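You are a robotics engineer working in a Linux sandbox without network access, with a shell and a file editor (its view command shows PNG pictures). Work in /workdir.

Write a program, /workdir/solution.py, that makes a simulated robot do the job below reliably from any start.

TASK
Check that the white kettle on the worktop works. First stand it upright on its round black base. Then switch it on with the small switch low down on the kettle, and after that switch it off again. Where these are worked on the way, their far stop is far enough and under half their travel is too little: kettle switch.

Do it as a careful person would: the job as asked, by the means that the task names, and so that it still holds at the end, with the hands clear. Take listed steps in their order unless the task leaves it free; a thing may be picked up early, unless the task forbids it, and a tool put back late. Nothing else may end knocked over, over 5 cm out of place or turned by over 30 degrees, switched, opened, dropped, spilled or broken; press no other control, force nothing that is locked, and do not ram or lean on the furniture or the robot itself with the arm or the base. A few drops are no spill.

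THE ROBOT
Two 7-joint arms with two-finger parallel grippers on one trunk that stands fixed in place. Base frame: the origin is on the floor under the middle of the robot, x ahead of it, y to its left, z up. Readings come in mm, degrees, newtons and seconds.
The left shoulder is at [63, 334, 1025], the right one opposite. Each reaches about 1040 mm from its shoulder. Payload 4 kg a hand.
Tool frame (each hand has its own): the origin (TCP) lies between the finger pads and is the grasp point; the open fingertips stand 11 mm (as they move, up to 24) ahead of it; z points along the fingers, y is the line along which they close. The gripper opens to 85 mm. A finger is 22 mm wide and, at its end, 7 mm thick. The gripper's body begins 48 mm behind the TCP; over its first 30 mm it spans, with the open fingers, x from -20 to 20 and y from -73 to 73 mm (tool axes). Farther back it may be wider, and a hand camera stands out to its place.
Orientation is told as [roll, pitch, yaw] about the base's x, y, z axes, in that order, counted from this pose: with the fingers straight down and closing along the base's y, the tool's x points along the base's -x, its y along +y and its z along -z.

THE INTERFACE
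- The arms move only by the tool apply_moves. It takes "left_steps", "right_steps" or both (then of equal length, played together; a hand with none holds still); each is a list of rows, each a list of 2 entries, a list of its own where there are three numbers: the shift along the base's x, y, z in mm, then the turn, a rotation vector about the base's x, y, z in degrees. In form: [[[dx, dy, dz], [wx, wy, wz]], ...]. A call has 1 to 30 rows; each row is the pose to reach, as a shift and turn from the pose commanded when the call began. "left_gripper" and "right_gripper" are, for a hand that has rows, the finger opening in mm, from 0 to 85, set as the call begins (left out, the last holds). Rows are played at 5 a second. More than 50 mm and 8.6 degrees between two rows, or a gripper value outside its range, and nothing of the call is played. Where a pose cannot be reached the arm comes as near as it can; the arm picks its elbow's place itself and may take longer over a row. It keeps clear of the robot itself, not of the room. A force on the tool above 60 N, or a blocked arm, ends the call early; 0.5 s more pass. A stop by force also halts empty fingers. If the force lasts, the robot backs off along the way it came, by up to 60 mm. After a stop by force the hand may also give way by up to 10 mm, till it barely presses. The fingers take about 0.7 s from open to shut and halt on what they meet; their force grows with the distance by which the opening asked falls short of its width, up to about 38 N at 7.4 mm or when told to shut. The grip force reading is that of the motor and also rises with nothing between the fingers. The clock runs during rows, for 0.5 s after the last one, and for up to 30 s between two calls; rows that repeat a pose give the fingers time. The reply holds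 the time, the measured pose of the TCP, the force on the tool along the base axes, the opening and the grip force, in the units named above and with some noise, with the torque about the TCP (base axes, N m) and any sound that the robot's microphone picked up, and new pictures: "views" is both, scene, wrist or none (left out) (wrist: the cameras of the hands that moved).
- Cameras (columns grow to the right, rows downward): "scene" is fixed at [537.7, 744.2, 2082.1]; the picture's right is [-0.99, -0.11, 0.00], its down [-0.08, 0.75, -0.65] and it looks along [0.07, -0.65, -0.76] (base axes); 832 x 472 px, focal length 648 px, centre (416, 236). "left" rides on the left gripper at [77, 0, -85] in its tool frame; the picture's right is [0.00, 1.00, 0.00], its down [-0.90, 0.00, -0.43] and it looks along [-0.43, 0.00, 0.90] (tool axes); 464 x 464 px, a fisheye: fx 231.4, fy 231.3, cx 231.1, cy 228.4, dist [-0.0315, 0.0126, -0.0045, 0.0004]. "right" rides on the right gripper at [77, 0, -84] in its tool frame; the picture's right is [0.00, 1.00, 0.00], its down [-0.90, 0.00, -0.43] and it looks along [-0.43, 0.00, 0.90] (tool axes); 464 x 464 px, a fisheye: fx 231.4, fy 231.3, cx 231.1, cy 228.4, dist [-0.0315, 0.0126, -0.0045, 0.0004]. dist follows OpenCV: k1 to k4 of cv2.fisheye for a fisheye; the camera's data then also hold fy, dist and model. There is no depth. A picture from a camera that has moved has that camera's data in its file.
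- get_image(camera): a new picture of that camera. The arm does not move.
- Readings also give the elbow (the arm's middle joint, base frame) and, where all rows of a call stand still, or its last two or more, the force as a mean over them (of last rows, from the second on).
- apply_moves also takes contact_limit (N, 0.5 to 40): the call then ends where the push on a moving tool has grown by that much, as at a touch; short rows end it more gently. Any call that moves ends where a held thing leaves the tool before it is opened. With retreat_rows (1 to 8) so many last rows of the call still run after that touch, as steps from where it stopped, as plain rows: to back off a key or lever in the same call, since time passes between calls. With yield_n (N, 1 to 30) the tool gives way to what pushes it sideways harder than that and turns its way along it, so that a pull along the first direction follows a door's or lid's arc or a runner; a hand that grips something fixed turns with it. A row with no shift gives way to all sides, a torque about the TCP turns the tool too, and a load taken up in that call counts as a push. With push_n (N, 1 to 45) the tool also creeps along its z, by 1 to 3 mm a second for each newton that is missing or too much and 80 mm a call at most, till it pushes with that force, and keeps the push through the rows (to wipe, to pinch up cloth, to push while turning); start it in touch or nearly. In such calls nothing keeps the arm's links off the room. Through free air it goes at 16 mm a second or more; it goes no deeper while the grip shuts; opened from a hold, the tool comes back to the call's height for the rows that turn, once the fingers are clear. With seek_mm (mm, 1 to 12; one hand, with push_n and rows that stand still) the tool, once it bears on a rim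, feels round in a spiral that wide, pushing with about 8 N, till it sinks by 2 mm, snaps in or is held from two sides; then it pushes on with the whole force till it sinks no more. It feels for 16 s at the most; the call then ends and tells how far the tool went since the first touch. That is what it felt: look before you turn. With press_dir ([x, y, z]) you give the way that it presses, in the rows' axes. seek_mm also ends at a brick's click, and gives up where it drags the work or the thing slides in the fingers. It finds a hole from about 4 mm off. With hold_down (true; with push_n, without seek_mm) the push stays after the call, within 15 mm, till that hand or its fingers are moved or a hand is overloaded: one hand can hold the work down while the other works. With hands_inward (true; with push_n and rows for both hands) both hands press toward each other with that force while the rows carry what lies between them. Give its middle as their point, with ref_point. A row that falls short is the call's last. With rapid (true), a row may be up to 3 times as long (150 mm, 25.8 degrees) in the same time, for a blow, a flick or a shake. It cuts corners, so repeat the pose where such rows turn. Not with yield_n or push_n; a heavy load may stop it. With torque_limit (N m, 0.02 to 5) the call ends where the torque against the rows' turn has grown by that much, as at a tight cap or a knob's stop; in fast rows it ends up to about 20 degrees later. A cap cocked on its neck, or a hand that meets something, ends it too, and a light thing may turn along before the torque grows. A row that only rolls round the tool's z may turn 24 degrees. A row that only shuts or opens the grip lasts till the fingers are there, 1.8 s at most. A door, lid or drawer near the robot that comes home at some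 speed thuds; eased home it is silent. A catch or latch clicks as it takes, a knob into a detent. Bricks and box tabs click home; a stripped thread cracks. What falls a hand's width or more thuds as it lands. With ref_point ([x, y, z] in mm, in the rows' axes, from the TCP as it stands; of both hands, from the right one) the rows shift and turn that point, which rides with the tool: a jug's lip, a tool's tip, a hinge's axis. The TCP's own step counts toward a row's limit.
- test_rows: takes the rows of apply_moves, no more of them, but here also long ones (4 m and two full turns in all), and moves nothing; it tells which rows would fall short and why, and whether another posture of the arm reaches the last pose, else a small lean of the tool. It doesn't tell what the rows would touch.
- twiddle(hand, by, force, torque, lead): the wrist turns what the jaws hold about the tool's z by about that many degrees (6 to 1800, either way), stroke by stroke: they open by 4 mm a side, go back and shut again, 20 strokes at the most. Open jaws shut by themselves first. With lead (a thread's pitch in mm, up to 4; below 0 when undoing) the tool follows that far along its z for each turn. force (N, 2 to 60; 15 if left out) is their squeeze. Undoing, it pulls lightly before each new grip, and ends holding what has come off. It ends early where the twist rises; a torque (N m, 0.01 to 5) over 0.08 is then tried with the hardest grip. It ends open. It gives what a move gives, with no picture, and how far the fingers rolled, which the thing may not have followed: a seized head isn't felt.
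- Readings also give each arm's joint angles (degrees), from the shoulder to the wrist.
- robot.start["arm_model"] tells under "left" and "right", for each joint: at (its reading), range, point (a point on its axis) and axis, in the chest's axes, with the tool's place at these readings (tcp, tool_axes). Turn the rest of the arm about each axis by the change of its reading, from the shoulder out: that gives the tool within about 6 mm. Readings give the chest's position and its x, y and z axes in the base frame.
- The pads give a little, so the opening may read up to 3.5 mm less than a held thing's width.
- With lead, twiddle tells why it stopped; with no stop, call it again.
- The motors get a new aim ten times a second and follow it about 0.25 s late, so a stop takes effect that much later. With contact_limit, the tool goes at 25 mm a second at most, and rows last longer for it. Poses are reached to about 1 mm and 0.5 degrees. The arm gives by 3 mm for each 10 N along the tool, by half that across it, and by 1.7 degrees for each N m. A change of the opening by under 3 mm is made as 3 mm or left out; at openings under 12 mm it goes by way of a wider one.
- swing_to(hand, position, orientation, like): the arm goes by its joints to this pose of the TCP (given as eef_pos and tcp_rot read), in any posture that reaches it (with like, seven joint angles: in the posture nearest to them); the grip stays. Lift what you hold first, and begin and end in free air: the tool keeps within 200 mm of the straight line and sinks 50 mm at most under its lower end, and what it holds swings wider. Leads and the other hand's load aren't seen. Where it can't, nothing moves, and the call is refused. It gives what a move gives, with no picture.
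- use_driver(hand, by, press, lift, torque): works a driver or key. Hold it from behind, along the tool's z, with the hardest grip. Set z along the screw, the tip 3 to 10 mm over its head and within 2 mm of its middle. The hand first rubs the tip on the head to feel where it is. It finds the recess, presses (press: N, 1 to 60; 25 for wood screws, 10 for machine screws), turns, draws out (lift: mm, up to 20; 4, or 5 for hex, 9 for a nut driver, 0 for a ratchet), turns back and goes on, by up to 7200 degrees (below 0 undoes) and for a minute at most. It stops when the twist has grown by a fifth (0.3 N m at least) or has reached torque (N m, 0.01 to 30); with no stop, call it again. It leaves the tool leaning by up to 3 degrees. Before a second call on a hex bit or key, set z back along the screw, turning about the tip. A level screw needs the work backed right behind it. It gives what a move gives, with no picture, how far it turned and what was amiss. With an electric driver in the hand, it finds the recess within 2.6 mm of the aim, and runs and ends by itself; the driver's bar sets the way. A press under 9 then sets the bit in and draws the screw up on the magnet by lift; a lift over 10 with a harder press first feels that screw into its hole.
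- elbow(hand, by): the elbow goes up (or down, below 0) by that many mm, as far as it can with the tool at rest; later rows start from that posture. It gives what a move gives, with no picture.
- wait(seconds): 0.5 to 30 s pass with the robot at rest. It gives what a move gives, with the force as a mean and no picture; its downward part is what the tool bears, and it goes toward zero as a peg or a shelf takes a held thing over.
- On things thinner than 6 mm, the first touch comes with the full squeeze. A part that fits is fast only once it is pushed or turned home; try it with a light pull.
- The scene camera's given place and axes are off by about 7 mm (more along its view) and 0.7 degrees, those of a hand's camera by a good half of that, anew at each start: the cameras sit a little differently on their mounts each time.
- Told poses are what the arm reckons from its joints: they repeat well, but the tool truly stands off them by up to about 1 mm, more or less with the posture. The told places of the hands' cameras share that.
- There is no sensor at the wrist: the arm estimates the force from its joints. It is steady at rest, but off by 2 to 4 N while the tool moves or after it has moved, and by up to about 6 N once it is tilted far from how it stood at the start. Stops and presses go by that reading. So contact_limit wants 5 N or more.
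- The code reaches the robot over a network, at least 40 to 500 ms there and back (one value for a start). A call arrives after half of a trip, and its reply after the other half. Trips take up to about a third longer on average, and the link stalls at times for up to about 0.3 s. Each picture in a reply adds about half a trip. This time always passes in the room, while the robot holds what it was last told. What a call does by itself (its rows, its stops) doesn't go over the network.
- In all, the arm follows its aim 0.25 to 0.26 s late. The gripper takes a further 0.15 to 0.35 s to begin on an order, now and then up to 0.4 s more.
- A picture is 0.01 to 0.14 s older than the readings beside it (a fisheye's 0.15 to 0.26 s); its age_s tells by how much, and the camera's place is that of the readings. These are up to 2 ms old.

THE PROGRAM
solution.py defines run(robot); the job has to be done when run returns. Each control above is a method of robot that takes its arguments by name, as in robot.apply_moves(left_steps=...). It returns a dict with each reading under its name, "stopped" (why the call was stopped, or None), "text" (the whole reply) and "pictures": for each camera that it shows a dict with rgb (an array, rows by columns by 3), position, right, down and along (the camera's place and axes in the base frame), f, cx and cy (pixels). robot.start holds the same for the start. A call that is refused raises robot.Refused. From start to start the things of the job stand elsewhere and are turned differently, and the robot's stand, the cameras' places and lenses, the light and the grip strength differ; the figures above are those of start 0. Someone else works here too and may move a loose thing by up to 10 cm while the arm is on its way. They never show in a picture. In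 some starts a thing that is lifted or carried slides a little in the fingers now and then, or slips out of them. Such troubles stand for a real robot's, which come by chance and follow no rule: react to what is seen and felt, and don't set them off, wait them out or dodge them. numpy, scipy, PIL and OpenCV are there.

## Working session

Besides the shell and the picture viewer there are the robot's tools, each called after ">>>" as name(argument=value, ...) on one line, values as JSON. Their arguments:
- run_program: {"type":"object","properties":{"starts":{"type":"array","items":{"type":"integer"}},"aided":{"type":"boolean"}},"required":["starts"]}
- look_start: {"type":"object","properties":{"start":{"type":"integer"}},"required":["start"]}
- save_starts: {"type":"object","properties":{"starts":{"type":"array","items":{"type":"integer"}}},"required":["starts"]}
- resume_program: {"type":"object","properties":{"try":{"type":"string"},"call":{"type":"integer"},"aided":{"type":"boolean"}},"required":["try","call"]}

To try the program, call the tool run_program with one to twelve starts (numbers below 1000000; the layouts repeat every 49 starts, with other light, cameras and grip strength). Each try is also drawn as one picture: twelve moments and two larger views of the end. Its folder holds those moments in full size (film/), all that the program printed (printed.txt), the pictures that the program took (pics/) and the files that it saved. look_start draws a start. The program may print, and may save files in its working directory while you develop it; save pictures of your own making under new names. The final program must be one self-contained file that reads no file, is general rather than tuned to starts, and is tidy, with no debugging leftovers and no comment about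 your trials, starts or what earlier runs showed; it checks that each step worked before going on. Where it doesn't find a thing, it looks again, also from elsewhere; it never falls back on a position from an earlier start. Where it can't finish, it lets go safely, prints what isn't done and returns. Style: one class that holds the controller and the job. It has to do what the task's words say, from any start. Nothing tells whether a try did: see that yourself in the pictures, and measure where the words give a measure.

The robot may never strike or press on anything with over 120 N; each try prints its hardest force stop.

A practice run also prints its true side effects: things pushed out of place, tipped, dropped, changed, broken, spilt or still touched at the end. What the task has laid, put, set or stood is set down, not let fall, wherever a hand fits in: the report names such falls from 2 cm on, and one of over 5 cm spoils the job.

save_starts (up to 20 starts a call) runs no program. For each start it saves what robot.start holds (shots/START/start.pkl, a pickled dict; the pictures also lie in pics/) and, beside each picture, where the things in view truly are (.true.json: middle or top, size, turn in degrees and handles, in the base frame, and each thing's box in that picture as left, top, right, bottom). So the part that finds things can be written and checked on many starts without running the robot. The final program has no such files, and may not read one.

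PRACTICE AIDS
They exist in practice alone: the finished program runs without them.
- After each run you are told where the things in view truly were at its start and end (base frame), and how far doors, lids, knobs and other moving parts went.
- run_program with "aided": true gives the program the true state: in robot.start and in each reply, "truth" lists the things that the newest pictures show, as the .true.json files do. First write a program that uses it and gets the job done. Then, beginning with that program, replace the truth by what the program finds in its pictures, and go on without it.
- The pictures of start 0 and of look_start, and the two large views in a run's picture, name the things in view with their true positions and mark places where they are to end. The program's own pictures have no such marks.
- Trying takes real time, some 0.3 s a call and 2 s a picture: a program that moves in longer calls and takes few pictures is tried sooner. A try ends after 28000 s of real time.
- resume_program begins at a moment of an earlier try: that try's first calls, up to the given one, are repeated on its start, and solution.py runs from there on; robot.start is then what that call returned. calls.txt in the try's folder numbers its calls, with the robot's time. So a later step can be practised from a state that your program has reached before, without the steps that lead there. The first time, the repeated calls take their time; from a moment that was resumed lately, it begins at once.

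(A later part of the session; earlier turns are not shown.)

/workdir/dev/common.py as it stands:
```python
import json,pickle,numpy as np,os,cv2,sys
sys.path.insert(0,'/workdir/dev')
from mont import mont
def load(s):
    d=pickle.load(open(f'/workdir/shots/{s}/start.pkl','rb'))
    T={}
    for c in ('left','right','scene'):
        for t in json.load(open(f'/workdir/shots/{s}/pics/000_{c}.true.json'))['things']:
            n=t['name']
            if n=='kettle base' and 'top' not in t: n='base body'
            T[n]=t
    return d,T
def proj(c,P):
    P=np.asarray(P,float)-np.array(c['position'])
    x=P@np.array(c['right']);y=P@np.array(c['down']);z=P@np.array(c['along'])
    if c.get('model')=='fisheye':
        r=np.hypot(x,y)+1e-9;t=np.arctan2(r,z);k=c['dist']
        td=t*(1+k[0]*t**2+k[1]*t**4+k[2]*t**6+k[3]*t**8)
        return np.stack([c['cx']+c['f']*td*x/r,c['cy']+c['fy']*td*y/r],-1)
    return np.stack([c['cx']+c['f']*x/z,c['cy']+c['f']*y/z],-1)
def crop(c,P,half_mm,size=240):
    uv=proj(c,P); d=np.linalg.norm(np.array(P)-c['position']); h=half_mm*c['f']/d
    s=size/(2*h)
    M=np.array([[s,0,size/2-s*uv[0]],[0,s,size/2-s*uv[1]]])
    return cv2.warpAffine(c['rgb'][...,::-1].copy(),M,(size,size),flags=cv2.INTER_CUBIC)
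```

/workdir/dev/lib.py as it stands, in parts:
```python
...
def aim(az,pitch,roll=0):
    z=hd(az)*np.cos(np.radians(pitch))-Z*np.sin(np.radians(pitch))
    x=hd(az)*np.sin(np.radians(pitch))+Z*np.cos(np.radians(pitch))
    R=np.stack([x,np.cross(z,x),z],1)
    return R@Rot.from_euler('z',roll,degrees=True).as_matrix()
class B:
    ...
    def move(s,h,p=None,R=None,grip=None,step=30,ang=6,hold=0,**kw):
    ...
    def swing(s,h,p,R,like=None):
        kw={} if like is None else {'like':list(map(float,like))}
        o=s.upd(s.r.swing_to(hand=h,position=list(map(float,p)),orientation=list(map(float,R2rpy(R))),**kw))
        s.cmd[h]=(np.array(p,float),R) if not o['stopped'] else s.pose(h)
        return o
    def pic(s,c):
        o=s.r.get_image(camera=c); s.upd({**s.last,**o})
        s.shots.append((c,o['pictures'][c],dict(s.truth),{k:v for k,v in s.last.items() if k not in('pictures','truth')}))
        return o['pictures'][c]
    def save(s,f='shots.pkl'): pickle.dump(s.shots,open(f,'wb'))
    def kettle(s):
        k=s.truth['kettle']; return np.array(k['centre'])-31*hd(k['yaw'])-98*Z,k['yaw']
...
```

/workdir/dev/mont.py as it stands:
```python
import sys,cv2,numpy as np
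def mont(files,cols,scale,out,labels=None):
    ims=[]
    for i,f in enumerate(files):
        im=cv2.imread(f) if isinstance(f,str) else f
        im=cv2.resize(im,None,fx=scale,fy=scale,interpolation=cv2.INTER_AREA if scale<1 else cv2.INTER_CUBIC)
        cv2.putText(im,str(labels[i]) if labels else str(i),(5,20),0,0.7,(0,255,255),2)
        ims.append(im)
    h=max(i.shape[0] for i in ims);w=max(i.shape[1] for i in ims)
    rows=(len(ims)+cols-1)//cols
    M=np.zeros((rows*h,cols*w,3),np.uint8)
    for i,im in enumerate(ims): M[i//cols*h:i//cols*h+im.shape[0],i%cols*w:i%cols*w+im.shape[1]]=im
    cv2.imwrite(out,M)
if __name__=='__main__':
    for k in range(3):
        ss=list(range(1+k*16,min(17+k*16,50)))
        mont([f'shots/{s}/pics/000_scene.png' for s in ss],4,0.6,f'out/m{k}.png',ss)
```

```bash
cd /workdir; ls runs/004_start9 runs/004_start9/*/; cut -c1-330 runs/004_start9/printed.txt | head -30; cat runs/004_start9/calls.txt | cut -c1-200 | head
```

```text
runs/004_start9:
calls.txt
film
film.png
pics
printed.txt
shots.pkl
solution.py

runs/004_start9/film/:
00_0s.png
01_10s.png
02_10s.png
03_16s.png
04_21s.png
05_27s.png
06_27s.png
07_34s.png
08_40s.png
09_41s.png
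10_41s.png
11_42s.png

runs/004_start9/pics/:
000_left.json
000_left.png
000_right.json
000_right.png
000_scene.json
000_scene.png
002_left.json
002_left.png
005_right.json
005_right.png
007_right.json
007_right.png
010_right.json
010_right.png
012_right.json
012_right.png
013_scene.json
013_scene.png
015_left.json
015_left.png
017_left.json
017_left.png
020_left.json
020_left.png
022_left.json
022_left.png
024_left.json
024_left.png
027_left.json
027_left.png
030_scene.json
030_scene.png
031_right.json
031_right.png
[{'name': 'kettle', 'centre': [622.0, -32.0, 1008.0], 'size': [219.0, 156.0, 196.0], 'yaw': 177.0, 'tilt': 0, 'foot_top_z': [910.0, 1106.0], 'handles': [[529.0, -27.0, 1023.0]]}, {'name': 'kettle base', 'top': [894.0, 185.0, 927.0], 'size': [20.0, 20.0], 'yaw': -78.0}, {'name': 'kettle switch', 'centre': [604.0, 66.0, 932.0], 'h
['Refused', 'start']
[652.95751558 -33.62241464 910.        ] 177.0
 t 4.3 left [574.7, 182.5, 1170.0] [0.0, 45.1, 110.1] F [3.1, -0.3, 0.7] M [0.09, 0.29, -0.11] gap 85.1 0.1 q [13.7, 19.2, 31.2, 79.3, -55.2, 83.8, 92.0] stop None
 t 10.2 right [442.4, -22.2, 1120.9] [0.2, 69.8, 177.0] F [3.6, -0.5, 0.0] M [0.15, 0.21, 0.13] gap 85.1 0.1 q [85.1, 13.6, 13.5, 117.6, 81.0, 64.0, -126.4] stop None
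 t 12.2 right [461.9, -24.0, 1053.6] [0.1, 69.9, 176.8] F [1.4, -0.5, -0.6] M [0.11, -0.03, 0.25] gap 85.1 0.1 q [83.5, 22.2, 16.4, 122.6, 89.0, 58.1, -141.4] stop None
     ["right joints allow a turn about the tool's z of: [30.0, -310.0]"]
 t 16.4 right [527.5, -27.2, 1030.4] [0.1, 69.8, 176.9] F [3.2, 0.7, -1.4] M [-0.04, 0.1, -0.08] gap 85.1 0.0 q [75.9, 27.8, 20.3, 119.9, 98.6, 49.7, -146.3] stop None
     ["right joints allow a turn about the tool's z of: [30.0, -320.0]"]
grip t 20.2 right [527.0, -26.8, 1030.3] [0.1, 69.8, 177.1] F [-0.8, 1.7, -0.3] M [0.05, -0.29, 0.07] gap 22.7 42.6 q [75.8, 27.7, 20.2, 120.1, 98.9, 49.7, -146.6] stop None
     ["right joints allow a turn about the tool's z of: [30.0, -320.0]"]
   K [622.0, -33.0, 1008.0] 178.0 0 [910.0, 1106.0] SW 0.0 lid -0.0 B [894.0, 185.0, 927.0]
lift t 22.9 right [527.8, -27.4, 1033.5] [0.5, 69.4, 177.3] F [3.1, -0.4, -10.6] M [-0.11, 0.23, -0.06] gap 22.7 43.2 q [75.7, 27.0, 20.1, 119.5, 97.8, 49.4, -144.7] stop None
     ["right joints allow a turn about the tool's z of: [30.0, -320.0]"]
   K [623.0, -33.0, 1010.0] 177.0 1 [910.0, 1110.0] SW 0.0 lid -0.0 B [894.0, 185.0, 927.0]
lift t 25.1 right [526.9, -26.8, 1041.9] [-0.3, 69.8, 176.6] F [2.4, -0.9, -10.2] M [0.04, 0.15, 0.12] gap 22.7 42.9 q [75.9, 26.1, 20.1, 119.3, 97.3, 49.8, -143.8] stop None
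     ["right joints allow a turn about the tool's z of: [30.0, -320.0]"]
   K [621.0, -33.0, 1014.0] 177.0 3 [909.0, 1119.0] SW 0.0 lid -0.0 B [894.0, 185.0, 927.0]
lift t 27.3 right [527.7, -27.3, 1047.0] [-0.1, 69.9, 176.7] F [3.9, -2.2, -10.6] M [0.04, 0.21, 0.23] gap 22.7 42.5 q [75.9, 25.5, 20.1, 119.0, 96.8, 49.9, -142.6] stop None
     ["right joints allow a turn about the tool's z of: [30.0, -320.0]"]
   K [621.0, -33.0, 1017.0] 177.0 5 [909.0, 1124.0] SW 0.0 lid -0.0 B [894.0, 185.0, 927.0]
lift t 29.5 right [526.7, -27.3, 1054.0] [-0.3, 70.0, 176.6] F [2.2, 0.0, -8.8] M [-0.06, 0.2, -0.02] gap 22.7 42.4 q [76.0, 24.7, 20.1, 118.8, 96.1, 50.1, -141.3] stop None
     ["right joints allow a turn about the tool's z of: [30.0, -310.0]"]
   K [619.0, -33.0, 1020.0] 177.0 7 [909.0, 1131.0] SW -0.0 lid -0.0 B [894.0, 185.0, 927.0]
lift t 31.7 right [527.6, -27.3, 1059.0] [-0.1, 69.8, 176.7] F [3.9, -0.5, -9.9] M [-0.09, 0.32, 0.07] gap 22.7 42.7 q [75.9, 23.9, 20.0, 118.2, 95.2, 49.9, -139.5] stop None
     ["right joints allow a turn about the tool's z of: [30.0, -310.0]"]
   K [619.0, -33.0, 1023.0] 177.0 9 [909.0, 1136.0] SW -0.0 lid -0.0 B [894.0, 185.0, 927.0]
lift t 33.9 right [526.9, -27.5, 1065.8] [-0.4, 70.1, 176.5] F [2.6, 0.5, -7.5] M [-0.11, 0.3, -0.04] gap 22.7 42.7 q [76.1, 23.2, 20.0, 118.0, 94.8, 50.2, -138.5] stop None
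     ["right joints allow a turn about the tool's z of: [30.0, -310.0]"]
   K [617.0, -33.0, 1026.0] 177.0 11 [909.0, 1143.0] SW -0.0 lid -0.0 B [894.0, 185.0, 927.0]
1 4.3 s swing_to
2 4.7 s get_image
3 10.2 s swing_to
4 10.5 s get_image
5 12.2 s apply_moves
6 12.5 s get_image
7 16.4 s apply_moves
8 16.7 s get_image
9 20.2 s apply_moves
10 20.6 s get_image
```

View /workdir/runs/004_start9/film.png

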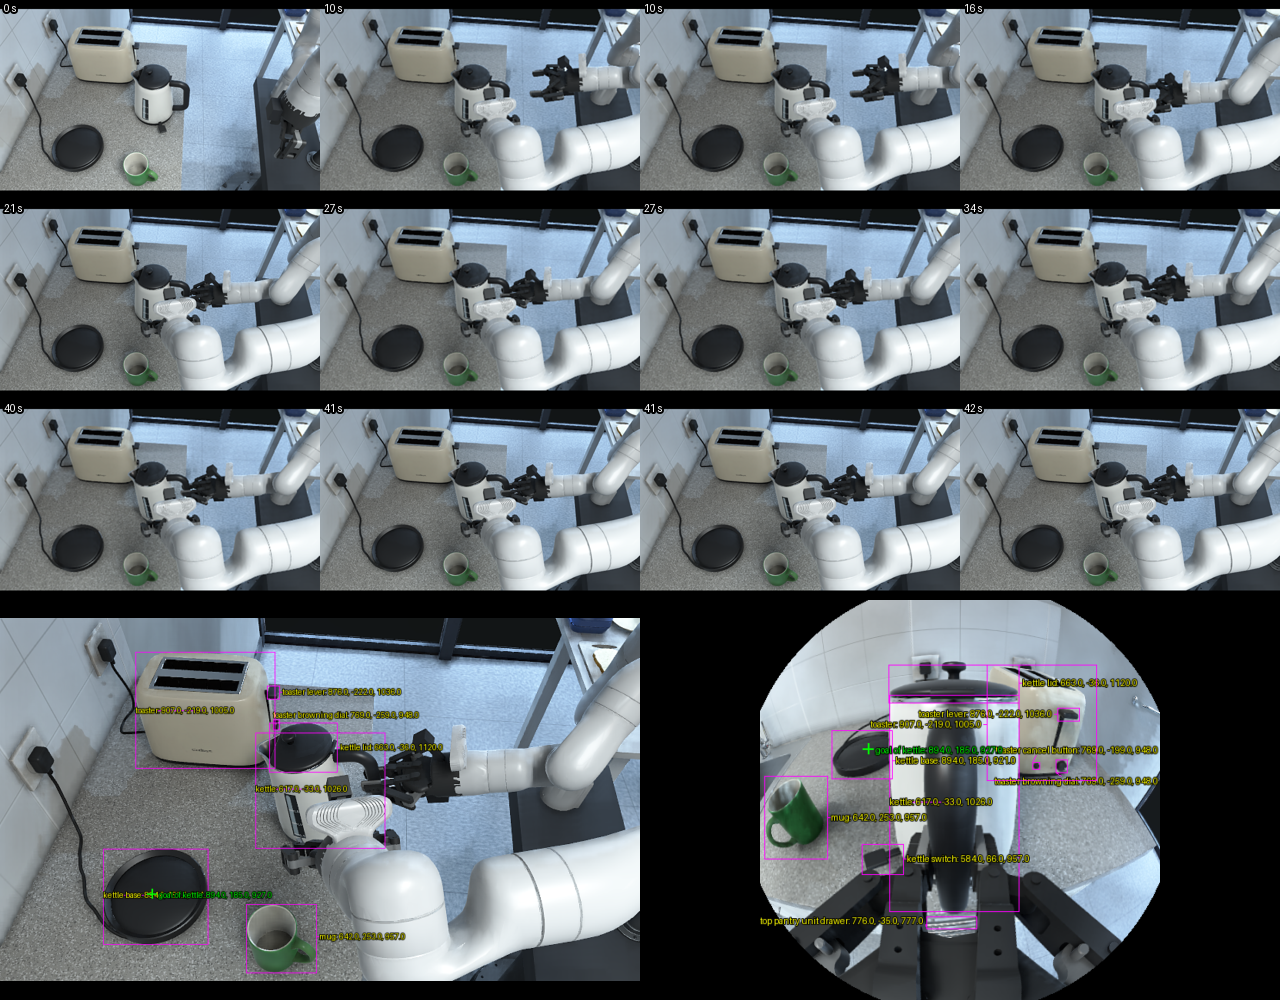

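```bash
cd /workdir; python3 -c "
import sys; sys.path.insert(0,'dev')
from mont import mont
p='runs/004_start9/pics/'
mont([p+f for f in ['002_left.png','005_right.png','007_right.png','010_right.png','012_right.png','027_left.png']],3,1.45,'out/a.png')"
```

```text
(no output)
```

View /workdir/out/a.png

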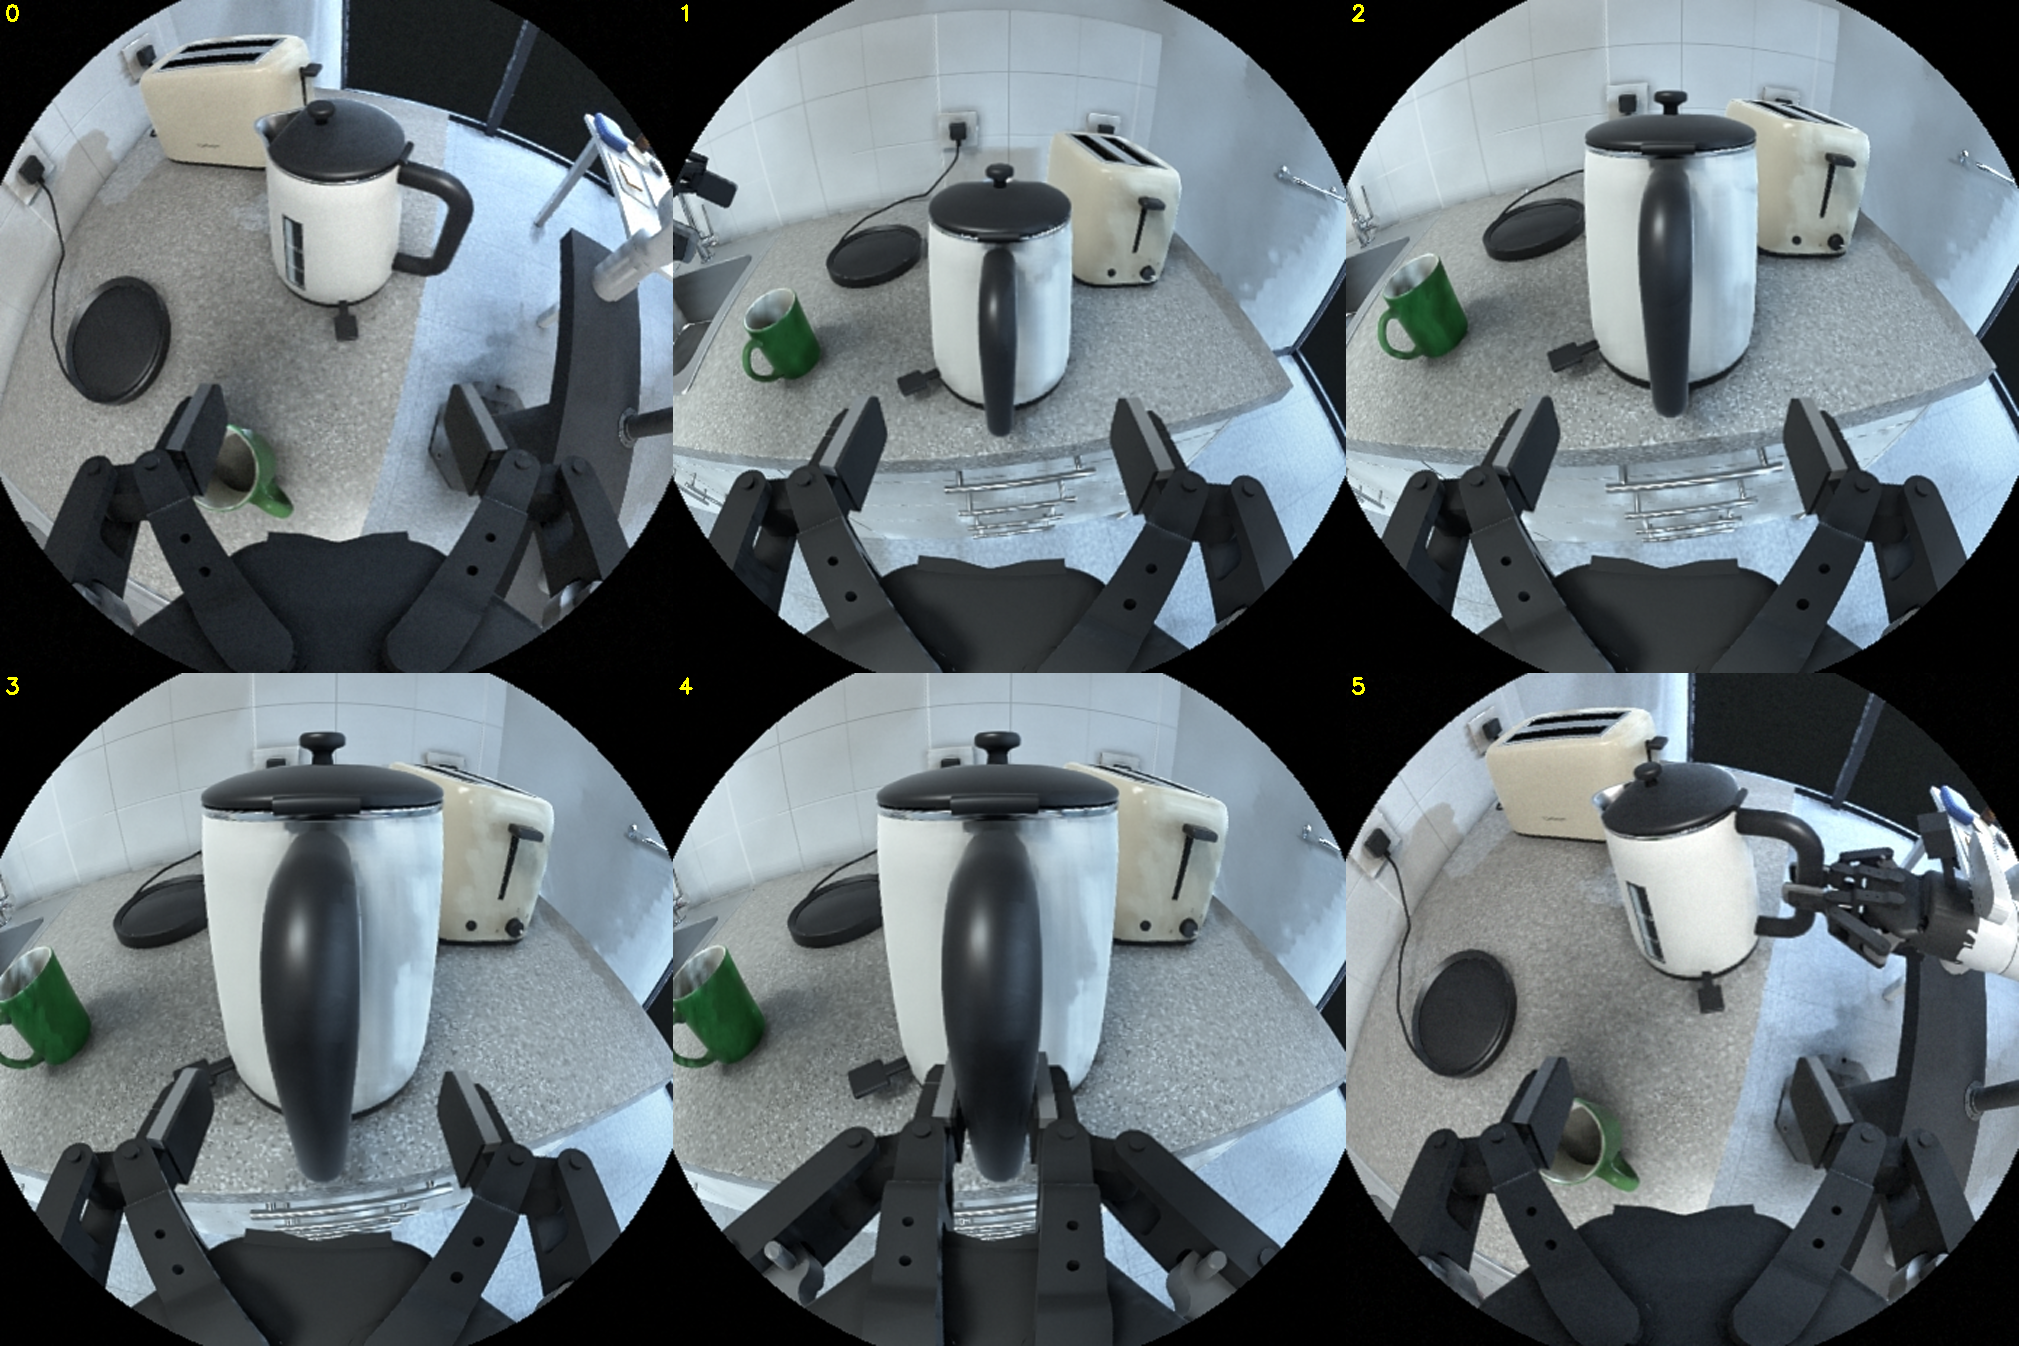

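```bash
cd /workdir; cat >> dev/common.py <<'E'
def hd(a): a=np.radians(a); return np.array([np.cos(a),np.sin(a),0])
Z=np.array([0,0,1.])
def kpose(T):
    k=T['kettle']; return np.array(k['centre'])-31*hd(k['yaw'])-98*Z,k['yaw']
def rect(c,O,u,v,ur,vr,s=3,grid=20,gam=0.7):
    U,V=np.meshgrid(np.arange(ur[0]*s,ur[1]*s)/s,np.arange(vr[1]*s,vr[0]*s,-1)/s)
    uv=proj(c,O+U[...,None]*u+V[...,None]*v).astype(np.float32)
    im=cv2.remap(c['rgb'][...,::-1].copy(),uv[...,0],uv[...,1],cv2.INTER_CUBIC)
    im=(255*(im/255.)**gam).astype(np.uint8)
    if grid:
        o=im.copy()
        for x in range(-400,400,grid):
            if ur[0]<=x<ur[1]:
                X=int((x-ur[0])*s); cv2.line(o,(X,0),(X,im.shape[0]),(0,0,255),1); cv2.putText(im,str(x),(X,im.shape[0]-4),0,0.35,(0,255,255),1)
            if vr[0]<x<=vr[1]:
                Y=int((vr[1]-x)*s); cv2.line(o,(0,Y),(im.shape[1],Y),(0,0,255),1); cv2.putText(im,str(x),(0,Y),0,0.35,(0,255,255),1)
        im=cv2.addWeighted(im,0.7,o,0.3,0)
    return im
E
cat > dev/z.py <<'E'
from common import *
sh=pickle.load(open('runs/004_start9/shots.pkl','rb'))
c=sh[0][1]; K,yaw=kpose(sh[0][2])
ims=[rect(c,K,hd(yaw),Z,(-100,170),(-20,240))]
for s in (35,46):
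    d,T=load(s); K,yaw=kpose(T); ims.append(rect(d['pictures']['scene'],K,hd(yaw),Z,(-100,170),(-20,240)))
K,yaw=kpose(sh[0][2])
ims.append(rect(c,K+26*Z,hd(yaw-60),hd(yaw+30),(40,150),(-50,50),s=7,grid=10))
mont(ims,2,1,'out/a.png')
E
python3 dev/z.py
```

```text
(no output)
```

View /workdir/out/a.png

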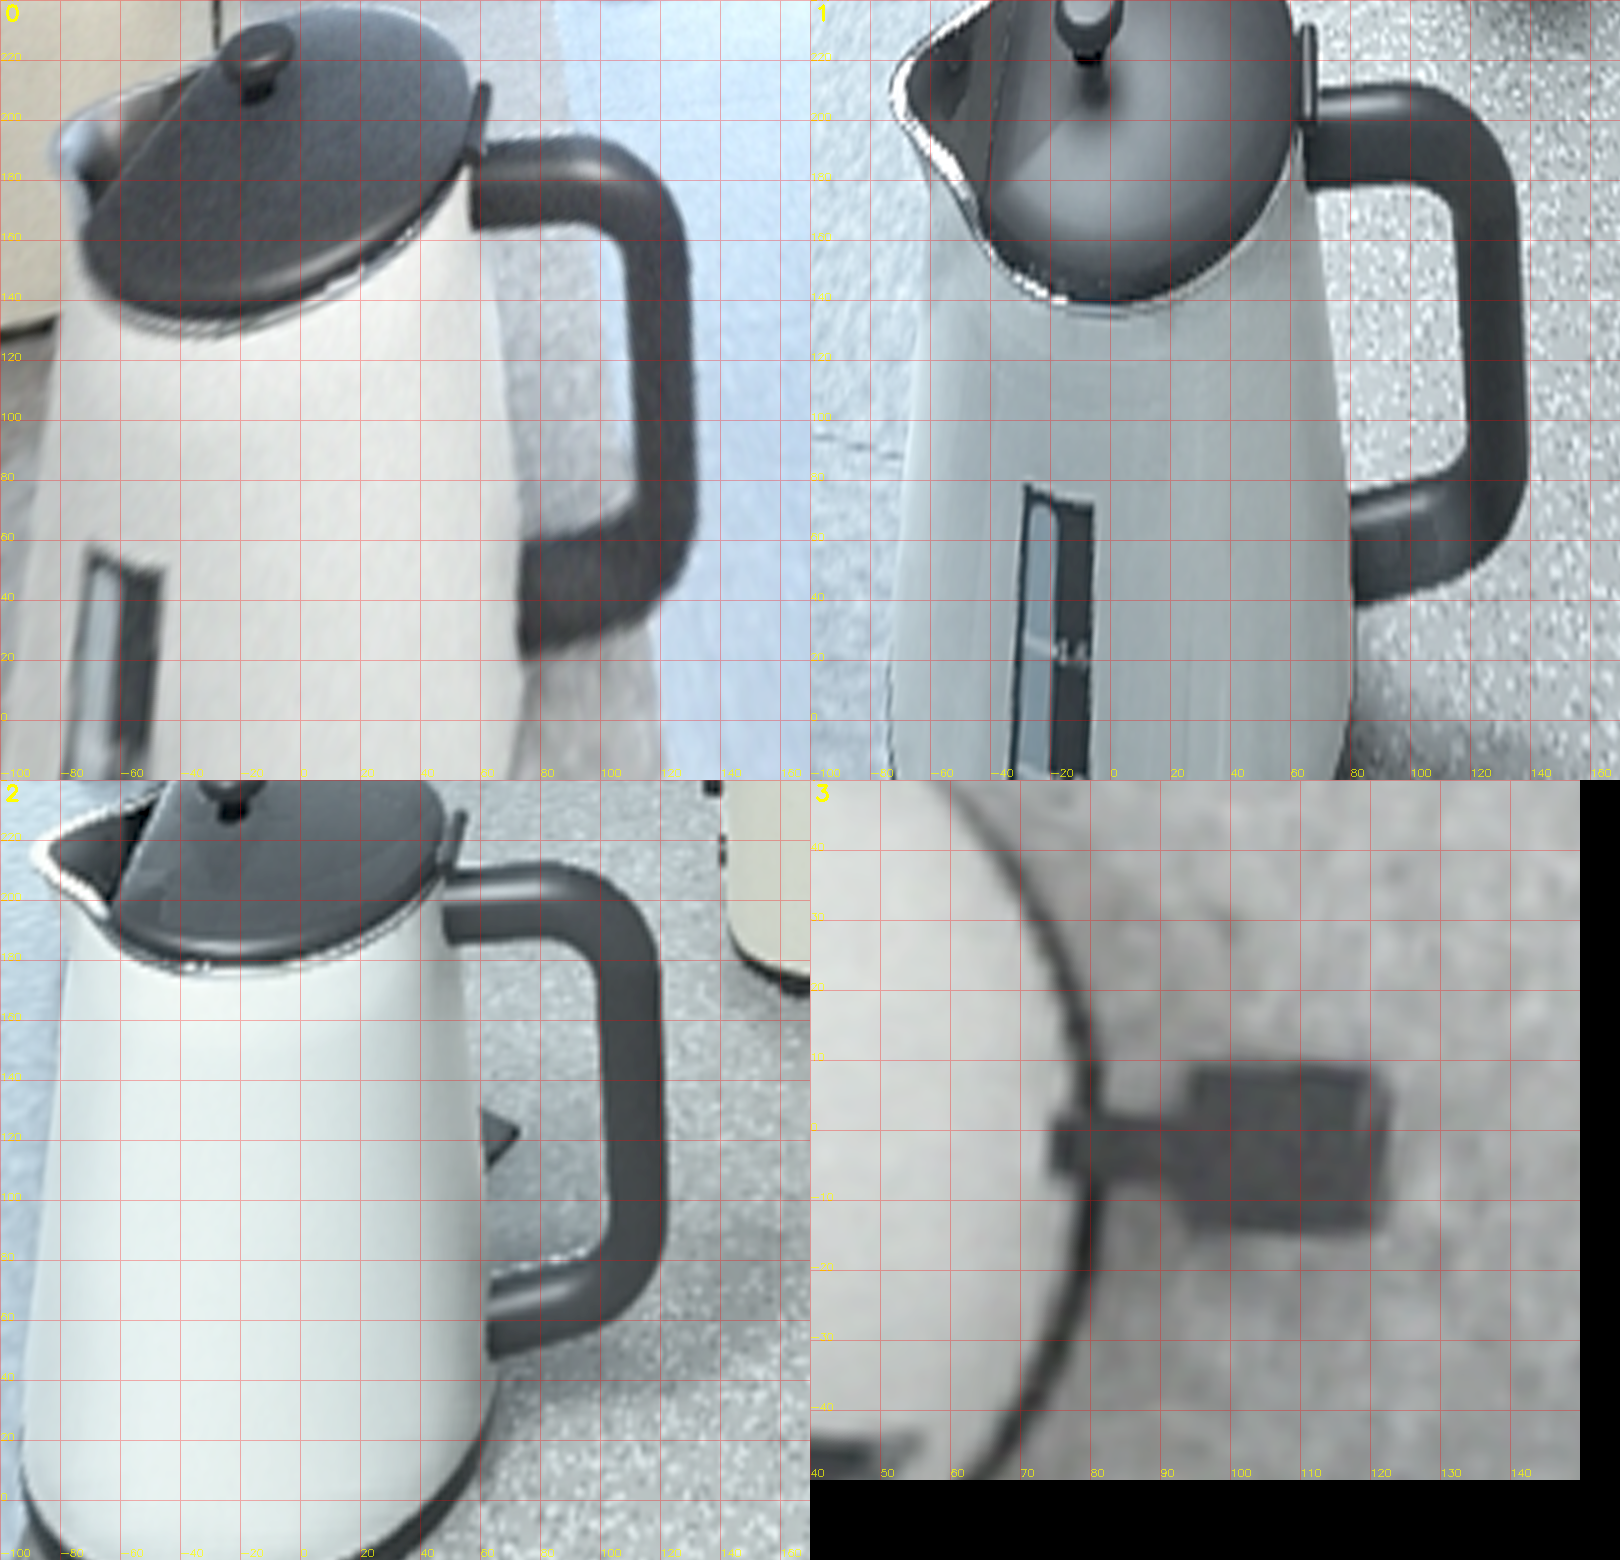

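```bash
cd /workdir; cat >> dev/lib.py <<'E'
    def br(s,h,tag=''):
        o=s.last; k=s.truth['kettle']
        print(tag,o[h+'_eef_pos'],o[h+'_tcp_rot'],'F',o[h+'_wrist_force'],'M',o[h+'_moment'],'gap',o[h+'_finger_gap'],o[h+'_grasp_force'],o['stopped'] or '','| K',k['centre'],k['yaw'],'tilt',k['tilt'],k['foot_top_z'][0],'SW',s.truth.get('kettle switch',{}).get('now'))
E
cat > dev/exp2.py <<'E'
def run(robot):
    b=B(robot)
    K,yaw=b.kettle()
    b.swing('left',K+hd(95)*260+Z*200,aim(-75,35)); b.pic('left')
    first=True
    for name,r,z,pitch in [('T2',86,180,0),('T4',103,166,45),('T3',121,146,80),('T1',88,180,80)]:
        K,yaw=b.kettle()
        R=aim(yaw+180,pitch); g=K+hd(yaw)*r+Z*z
        if first: b.swing('right',g-R[:,2]*110+Z*30,R); first=False
        b.move('right',g-R[:,2]*90,R)
        b.move('right',g,contact_limit=8); b.br('right',name+' at')
        b.move('right',grip=0,hold=6); b.pic('left'); b.br('right','grip')
        g=b.cmd['right'][0]
        for dz in (8,20,40,70):
            b.move('right',g+Z*dz,step=5,hold=3); b.pic('left'); b.br('right','lift')
        b.move('right',g,step=5,hold=3); b.pic('left'); b.br('right','down')
        b.move('right',grip=85,hold=5)
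        b.move('right',g-R[:,2]*100); b.pic('left'); b.br('right','off')
    b.save()
E
cat dev/lib.py dev/exp2.py > solution.py
```

```text
(no output)
```

>>> run_program(starts=[9], aided=true)

```text
start 9: the program ran to its end; ended at 144 s after 71 calls; force stops 0; side effects: none; picture: runs/005_start9/film.png
truly, at the start (base frame, mm): kettle middle [622.0, -32.0, 1008.0], turned 177.0 degrees; kettle base top [894.0, 185.0, 927.0], turned -78.0 degrees; kettle switch middle [604.0, 66.0, 932.0], turned to -0.0 degrees (shut 0.0, open 14.0); mug middle [642.0, 253.0, 957.0], turned 164.0 degrees; kettle lid middle [650.0, -34.0, 1109.0], turned to -0.0 degrees (shut 0.0, open 82.0)
truly, at the end (base frame, mm): kettle middle [611.0, -36.0, 1008.0], turned 177.0 degrees; kettle base top [894.0, 185.0, 927.0], turned -78.0 degrees; kettle switch middle [591.0, 62.0, 932.0], turned to 0.0 degrees (shut 0.0, open 14.0); kettle lid middle [638.0, -38.0, 1109.0], turned to -0.0 degrees (shut 0.0, open 82.0); mug middle [642.0, 253.0, 957.0], turned 164.0 degrees; kettle base middle [894.0, 185.0, 921.0], turned 12.0 degrees; toaster cancel button middle [769.0, -199.0, 948.0], slid to -0.0 (shut 0.0, open 2.0); toaster browning dial middle [769.0, -259.0, 948.0], turned to 100.0 degrees (shut 0.0, open 250.0); toaster lever middle [876.0, -222.0, 1036.0], slid to -0.0 (shut 0.0, open 76.0); kettle base cord middle [1024.0, 164.0, 960.0]
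truly, parts that move: kettle switch turns from 0 (shut) to 14 (open) degrees: -0 at the start, -0 to -0 on the way, 0 at the end; kettle lid turns from 0 (shut) to 82 (open) degrees: -0 at the start, -0 to -0 on the way, -0 at the end; top pantry unit drawer slides from 0 (shut) to 475 (open) mm: 0 at the start, 0 to 0 on the way, 0 at the end; toaster browning dial turns from 0 (shut) to 250 (open) degrees: 100 at the start, 100 to 100 on the way, 100 at the end; toaster lever slides from 0 (shut) to 76 (open) mm: -0 at the start, -0 to -0 on the way, -0 at the end; toaster cancel button slides from 0 (shut) to 2 (open) mm: -0 at the start, -0 to -0 on the way, -0 at the end
[525.3, -31.2, 1056.4] [-0.1, 13.0, 177.4] F [1.3, -0.2, 0.9] M [0.0, 0.19, 0.17] gap 84.8 0.2  | K [615.0, -36.0, 1008.0] 177.0 tilt 0 910.0 SW 0.0
grip [525.2, -31.0, 1056.1] [0.0, 13.0, 177.5] F [1.0, -0.4, 0.2] M [0.02, -0.03, 0.15] gap 23.0 42.6  | K [615.0, -36.0, 1008.0] 177.0 tilt 0 910.0 SW 0.0
lift [525.3, -31.7, 1060.6] [0.0, 11.9, 177.4] F [2.3, -0.5, -9.7] M [-0.03, 0.85, 0.11] gap 23.0 42.3  | K [614.0, -37.0, 1010.0] 177.0 tilt 1 910.0 SW 0.0
lift [525.5, -31.0, 1072.3] [-0.1, 11.7, 177.4] F [2.5, 0.1, -10.5] M [-0.02, 0.93, 0.08] gap 23.0 42.7  | K [610.0, -36.0, 1017.0] 177.0 tilt 5 909.0 SW 0.0
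lift [525.4, -31.0, 1092.3] [-0.1, 11.8, 177.4] F [2.5, 0.1, -11.0] M [0.01, 0.82, 0.11] gap 23.0 42.6  | K [603.0, -36.0, 1027.0] 177.0 tilt 11 909.0 SW 0.0
lift [525.8, -31.2, 1122.7] [-0.1, 12.4, 177.4] F [2.8, 0.2, -9.5] M [-0.04, 0.5, 0.01] gap 23.0 42.7  | K [585.0, -35.0, 1042.0] 177.0 tilt 24 908.0 SW -0.0
down [525.0, -31.1, 1056.9] [0.1, 13.8, 177.5] F [-1.9, 1.9, 4.4] M [-0.37, -0.59, 0.02] gap 23.0 42.9  | K [614.0, -36.0, 1008.0] 177.0 tilt 0 910.0 SW 0.0
off [507.7, -30.0, 1154.9] [0.0, 13.0, 177.5] F [2.7, 0.3, -1.2] M [0.04, 0.35, -0.07] gap 85.1 0.1  | K [614.0, -36.0, 1008.0] 177.0 tilt 0 910.0 SW 0.0
T1 at [557.6, -33.0, 1089.8] [0.1, 13.0, 177.4] F [1.4, 0.4, 1.4] M [0.04, 0.28, 0.05] gap 85.1 0.0  | K [614.0, -36.0, 1008.0] 177.0 tilt 0 910.0 SW 0.0
grip [557.4, -32.7, 1090.5] [0.0, 13.0, 177.4] F [1.9, 0.5, 5.0] M [-0.03, 0.62, 0.13] gap 23.7 43.3  | K [614.0, -36.0, 1008.0] 177.0 tilt 0 910.0 SW 0.0
lift [557.7, -33.0, 1094.1] [0.2, 12.5, 177.4] F [2.8, 1.9, -9.7] M [-0.23, 0.65, -0.07] gap 23.7 43.0  | K [612.0, -36.0, 1010.0] 177.0 tilt 1 910.0 SW 0.0
lift [557.4, -32.9, 1106.5] [0.1, 12.4, 177.5] F [3.1, 0.5, -9.0] M [0.02, 0.84, 0.08] gap 23.7 42.6  | K [605.0, -36.0, 1018.0] 177.0 tilt 6 909.0 SW -0.0
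lift [556.7, -33.1, 1129.3] [-0.1, 12.6, 177.4] F [0.7, 1.6, -12.8] M [-0.19, 0.44, 0.16] gap 23.7 43.0  | K [588.0, -35.0, 1033.0] 177.0 tilt 16 909.0 SW -0.0
lift [556.8, -32.6, 1159.5] [0.2, 12.9, 177.4] F [2.4, 0.5, -13.5] M [0.08, 0.74, 0.04] gap 23.7 42.8  | K [583.0, -35.0, 1061.0] 177.0 tilt 19 932.0 SW -0.0
down [556.4, -32.6, 1094.1] [0.2, 14.5, 177.4] F [0.4, 0.8, -4.0] M [-0.03, -0.13, -0.01] gap 23.7 43.3  | K [612.0, -36.0, 1008.0] 177.0 tilt 0 910.0 SW 0.0
off [539.6, -32.2, 1188.4] [-0.2, 13.2, 177.3] F [4.1, 0.7, -0.8] M [-0.03, 0.46, 0.06] gap 85.1 0.0  | K [611.0, -36.0, 1008.0] 177.0 tilt 0 910.0 SW 0.0
```

```bash
cd /workdir; cat runs/005_start9/printed.txt; ls runs/005_start9/pics | grep png | tr '\n' ' '; python3 -c "
import sys,glob; sys.path.insert(0,'dev')
from mont import mont
f=sorted(glob.glob('runs/005_start9/pics/*left.png'))[2:]
f=[f[i] for i in (0,4,7,11,14,18,21,25)]
mont(f,4,1.05,'out/a.png')"
```

```text
solution.py:73: UserWarning: Gimbal lock detected. Setting third angle to zero since it is not possible to uniquely determine all angles.
  if first: b.swing('right',g-R[:,2]*110+Z*30,R); first=False
T2 at [567.6, -29.4, 1090.3] [33.8, 90.0, -149.2] F [1.7, 0.4, -2.9] M [0.09, -0.36, 0.07] gap 85.1 0.0  | K [622.0, -32.0, 1008.0] 177.0 tilt 0 910.0 SW -0.0
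grip [566.8, -28.2, 1090.6] [21.5, 90.0, -161.3] F [1.5, 3.0, -1.4] M [0.12, -0.13, 0.11] gap 24.0 43.2  | K [622.0, -33.0, 1008.0] 177.0 tilt 0 910.0 SW 0.0
lift [567.6, -29.2, 1095.9] [19.5, 89.3, -163.6] F [1.9, -2.2, -11.9] M [-0.03, 0.07, 0.31] gap 24.0 43.0  | K [620.0, -34.0, 1012.0] 177.0 tilt 2 910.0 SW 0.0
lift [567.4, -28.7, 1105.6] [7.1, 88.3, -175.9] F [3.0, 0.7, -15.1] M [0.11, 0.69, 0.1] gap 24.0 42.9  | K [614.0, -33.0, 1019.0] 177.0 tilt 6 911.0 SW -0.0
lift [566.7, -28.2, 1129.7] [59.7, 89.9, -123.2] F [2.5, 0.0, -15.5] M [0.2, 0.67, 0.23] gap 24.0 43.2  | K [617.0, -34.0, 1045.0] 177.0 tilt 4 939.0 SW 0.0
lift [567.5, -29.1, 1159.7] [67.7, 89.7, -115.3] F [3.0, -0.5, -15.1] M [0.1, 0.55, 0.25] gap 24.0 43.2  | K [617.0, -33.0, 1075.0] 177.0 tilt 4 969.0 SW 0.0
down [566.5, -28.9, 1094.4] [178.4, 87.8, -4.6] F [-0.5, -1.0, -3.9] M [-0.03, -0.64, 0.35] gap 24.0 42.5  | K [619.0, -33.0, 1011.0] 177.0 tilt 2 910.0 SW 0.0
off [467.0, -24.2, 1090.3] [171.6, 86.8, -11.3] F [3.1, -1.1, -2.1] M [-0.08, -0.48, 0.31] gap 85.1 0.1  | K [619.0, -34.0, 1008.0] 177.0 tilt 0 910.0 SW 0.0
T4 at [547.0, -30.8, 1075.8] [0.3, 48.1, 177.7] F [2.0, -0.3, -1.3] M [0.13, 0.1, 0.07] gap 85.1 0.1  | K [619.0, -34.0, 1008.0] 177.0 tilt 0 910.0 SW 0.0
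grip [546.7, -30.6, 1075.7] [0.3, 48.1, 177.8] F [1.3, 0.8, -1.2] M [0.27, -0.1, -0.02] gap 23.7 42.4  | K [619.0, -35.0, 1008.0] 178.0 tilt 0 910.0 SW 0.0
lift [548.0, -30.5, 1081.3] [0.5, 47.8, 177.8] F [1.7, -0.6, -9.7] M [0.13, 0.23, 0.06] gap 23.0 42.7  | K [618.0, -35.0, 1011.0] 177.0 tilt 2 910.0 SW 0.0
lift [547.6, -30.5, 1093.5] [0.3, 47.8, 177.7] F [4.2, -0.1, -8.2] M [0.03, 0.65, 0.02] gap 23.0 42.7  | K [612.0, -34.0, 1018.0] 177.0 tilt 6 909.0 SW 0.0
lift [546.7, -30.7, 1115.9] [0.4, 47.6, 177.8] F [1.6, 0.2, -9.6] M [-0.01, 0.37, 0.03] gap 23.0 42.4  | K [598.0, -34.0, 1031.0] 177.0 tilt 14 909.0 SW -0.0
lift [547.4, -29.6, 1144.6] [0.2, 47.9, 177.7] F [2.1, 0.7, -14.4] M [0.08, 0.34, -0.08] gap 23.0 42.6  | K [567.0, -32.0, 1049.0] 177.0 tilt 32 908.0 SW -0.0
down [546.4, -30.5, 1079.2] [0.2, 48.8, 177.3] F [2.3, 0.8, -4.9] M [-0.22, -0.04, -0.03] gap 23.7 42.5  | K [617.0, -36.0, 1010.0] 177.0 tilt 1 910.0 SW 0.0
off [476.3, -26.5, 1146.4] [0.1, 48.1, 177.3] F [1.3, -0.3, 0.8] M [-0.01, 0.25, 0.07] gap 84.8 0.0  | K [615.0, -36.0, 1008.0] 177.0 tilt 0 910.0 SW 0.0
T3 at [525.3, -31.2, 1056.4] [-0.1, 13.0, 177.4] F [1.3, -0.2, 0.9] M [0.0, 0.19, 0.17] gap 84.8 0.2  | K [615.0, -36.0, 1008.0] 177.0 tilt 0 910.0 SW 0.0
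grip [525.2, -31.0, 1056.1] [0.0, 13.0, 177.5] F [1.0, -0.4, 0.2] M [0.02, -0.03, 0.15] gap 23.0 42.6  | K [615.0, -36.0, 1008.0] 177.0 tilt 0 910.0 SW 0.0
lift [525.3, -31.7, 1060.6] [0.0, 11.9, 177.4] F [2.3, -0.5, -9.7] M [-0.03, 0.85, 0.11] gap 23.0 42.3  | K [614.0, -37.0, 1010.0] 177.0 tilt 1 910.0 SW 0.0
lift [525.5, -31.0, 1072.3] [-0.1, 11.7, 177.4] F [2.5, 0.1, -10.5] M [-0.02, 0.93, 0.08] gap 23.0 42.7  | K [610.0, -36.0, 1017.0] 177.0 tilt 5 909.0 SW 0.0
lift [525.4, -31.0, 1092.3] [-0.1, 11.8, 177.4] F [2.5, 0.1, -11.0] M [0.01, 0.82, 0.11] gap 23.0 42.6  | K [603.0, -36.0, 1027.0] 177.0 tilt 11 909.0 SW 0.0
lift [525.8, -31.2, 1122.7] [-0.1, 12.4, 177.4] F [2.8, 0.2, -9.5] M [-0.04, 0.5, 0.01] gap 23.0 42.7  | K [585.0, -35.0, 1042.0] 177.0 tilt 24 908.0 SW -0.0
down [525.0, -31.1, 1056.9] [0.1, 13.8, 177.5] F [-1.9, 1.9, 4.4] M [-0.37, -0.59, 0.02] gap 23.0 42.9  | K [614.0, -36.0, 1008.0] 177.0 tilt 0 910.0 SW 0.0
off [507.7, -30.0, 1154.9] [0.0, 13.0, 177.5] F [2.7, 0.3, -1.2] M [0.04, 0.35, -0.07] gap 85.1 0.1  | K [614.0, -36.0, 1008.0] 177.0 tilt 0 910.0 SW 0.0
T1 at [557.6, -33.0, 1089.8] [0.1, 13.0, 177.4] F [1.4, 0.4, 1.4] M [0.04, 0.28, 0.05] gap 85.1 0.0  | K [614.0, -36.0, 1008.0] 177.0 tilt 0 910.0 SW 0.0
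grip [557.4, -32.7, 1090.5] [0.0, 13.0, 177.4] F [1.9, 0.5, 5.0] M [-0.03, 0.62, 0.13] gap 23.7 43.3  | K [614.0, -36.0, 1008.0] 177.0 tilt 0 910.0 SW 0.0
lift [557.7, -33.0, 1094.1] [0.2, 12.5, 177.4] F [2.8, 1.9, -9.7] M [-0.23, 0.65, -0.07] gap 23.7 43.0  | K [612.0, -36.0, 1010.0] 177.0 tilt 1 910.0 SW 0.0
lift [557.4, -32.9, 1106.5] [0.1, 12.4, 177.5] F [3.1, 0.5, -9.0] M [0.02, 0.84, 0.08] gap 23.7 42.6  | K [605.0, -36.0, 1018.0] 177.0 tilt 6 909.0 SW -0.0
lift [556.7, -33.1, 1129.3] [-0.1, 12.6, 177.4] F [0.7, 1.6, -12.8] M [-0.19, 0.44, 0.16] gap 23.7 43.0  | K [588.0, -35.0, 1033.0] 177.0 tilt 16 909.0 SW -0.0
lift [556.8, -32.6, 1159.5] [0.2, 12.9, 177.4] F [2.4, 0.5, -13.5] M [0.08, 0.74, 0.04] gap 23.7 42.8  | K [583.0, -35.0, 1061.0] 177.0 tilt 19 932.0 SW -0.0
down [556.4, -32.6, 1094.1] [0.2, 14.5, 177.4] F [0.4, 0.8, -4.0] M [-0.03, -0.13, -0.01] gap 23.7 43.3  | K [612.0, -36.0, 1008.0] 177.0 tilt 0 910.0 SW 0.0
off [539.6, -32.2, 1188.4] [-0.2, 13.2, 177.3] F [4.1, 0.7, -0.8] M [-0.03, 0.46, 0.06] gap 85.1 0.0  | K [611.0, -36.0, 1008.0] 177.0 tilt 0 910.0 SW 0.0
000_left.png 000_right.png 000_scene.png 002_left.png 010_left.png 013_left.png 015_left.png 018_left.png 020_left.png 023_left.png 027_left.png 032_left.png 035_left.png 037_left.png 040_left.png 042_left.png 045_left.png 049_left.png 054_left.png 057_left.png 059_left.png 062_left.png 064_left.png 067_left.png 071_left.png 076_left.png 078_left.png 081_left.png 083_left.png 086_left.png 088_left.png 092_left.png 
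```

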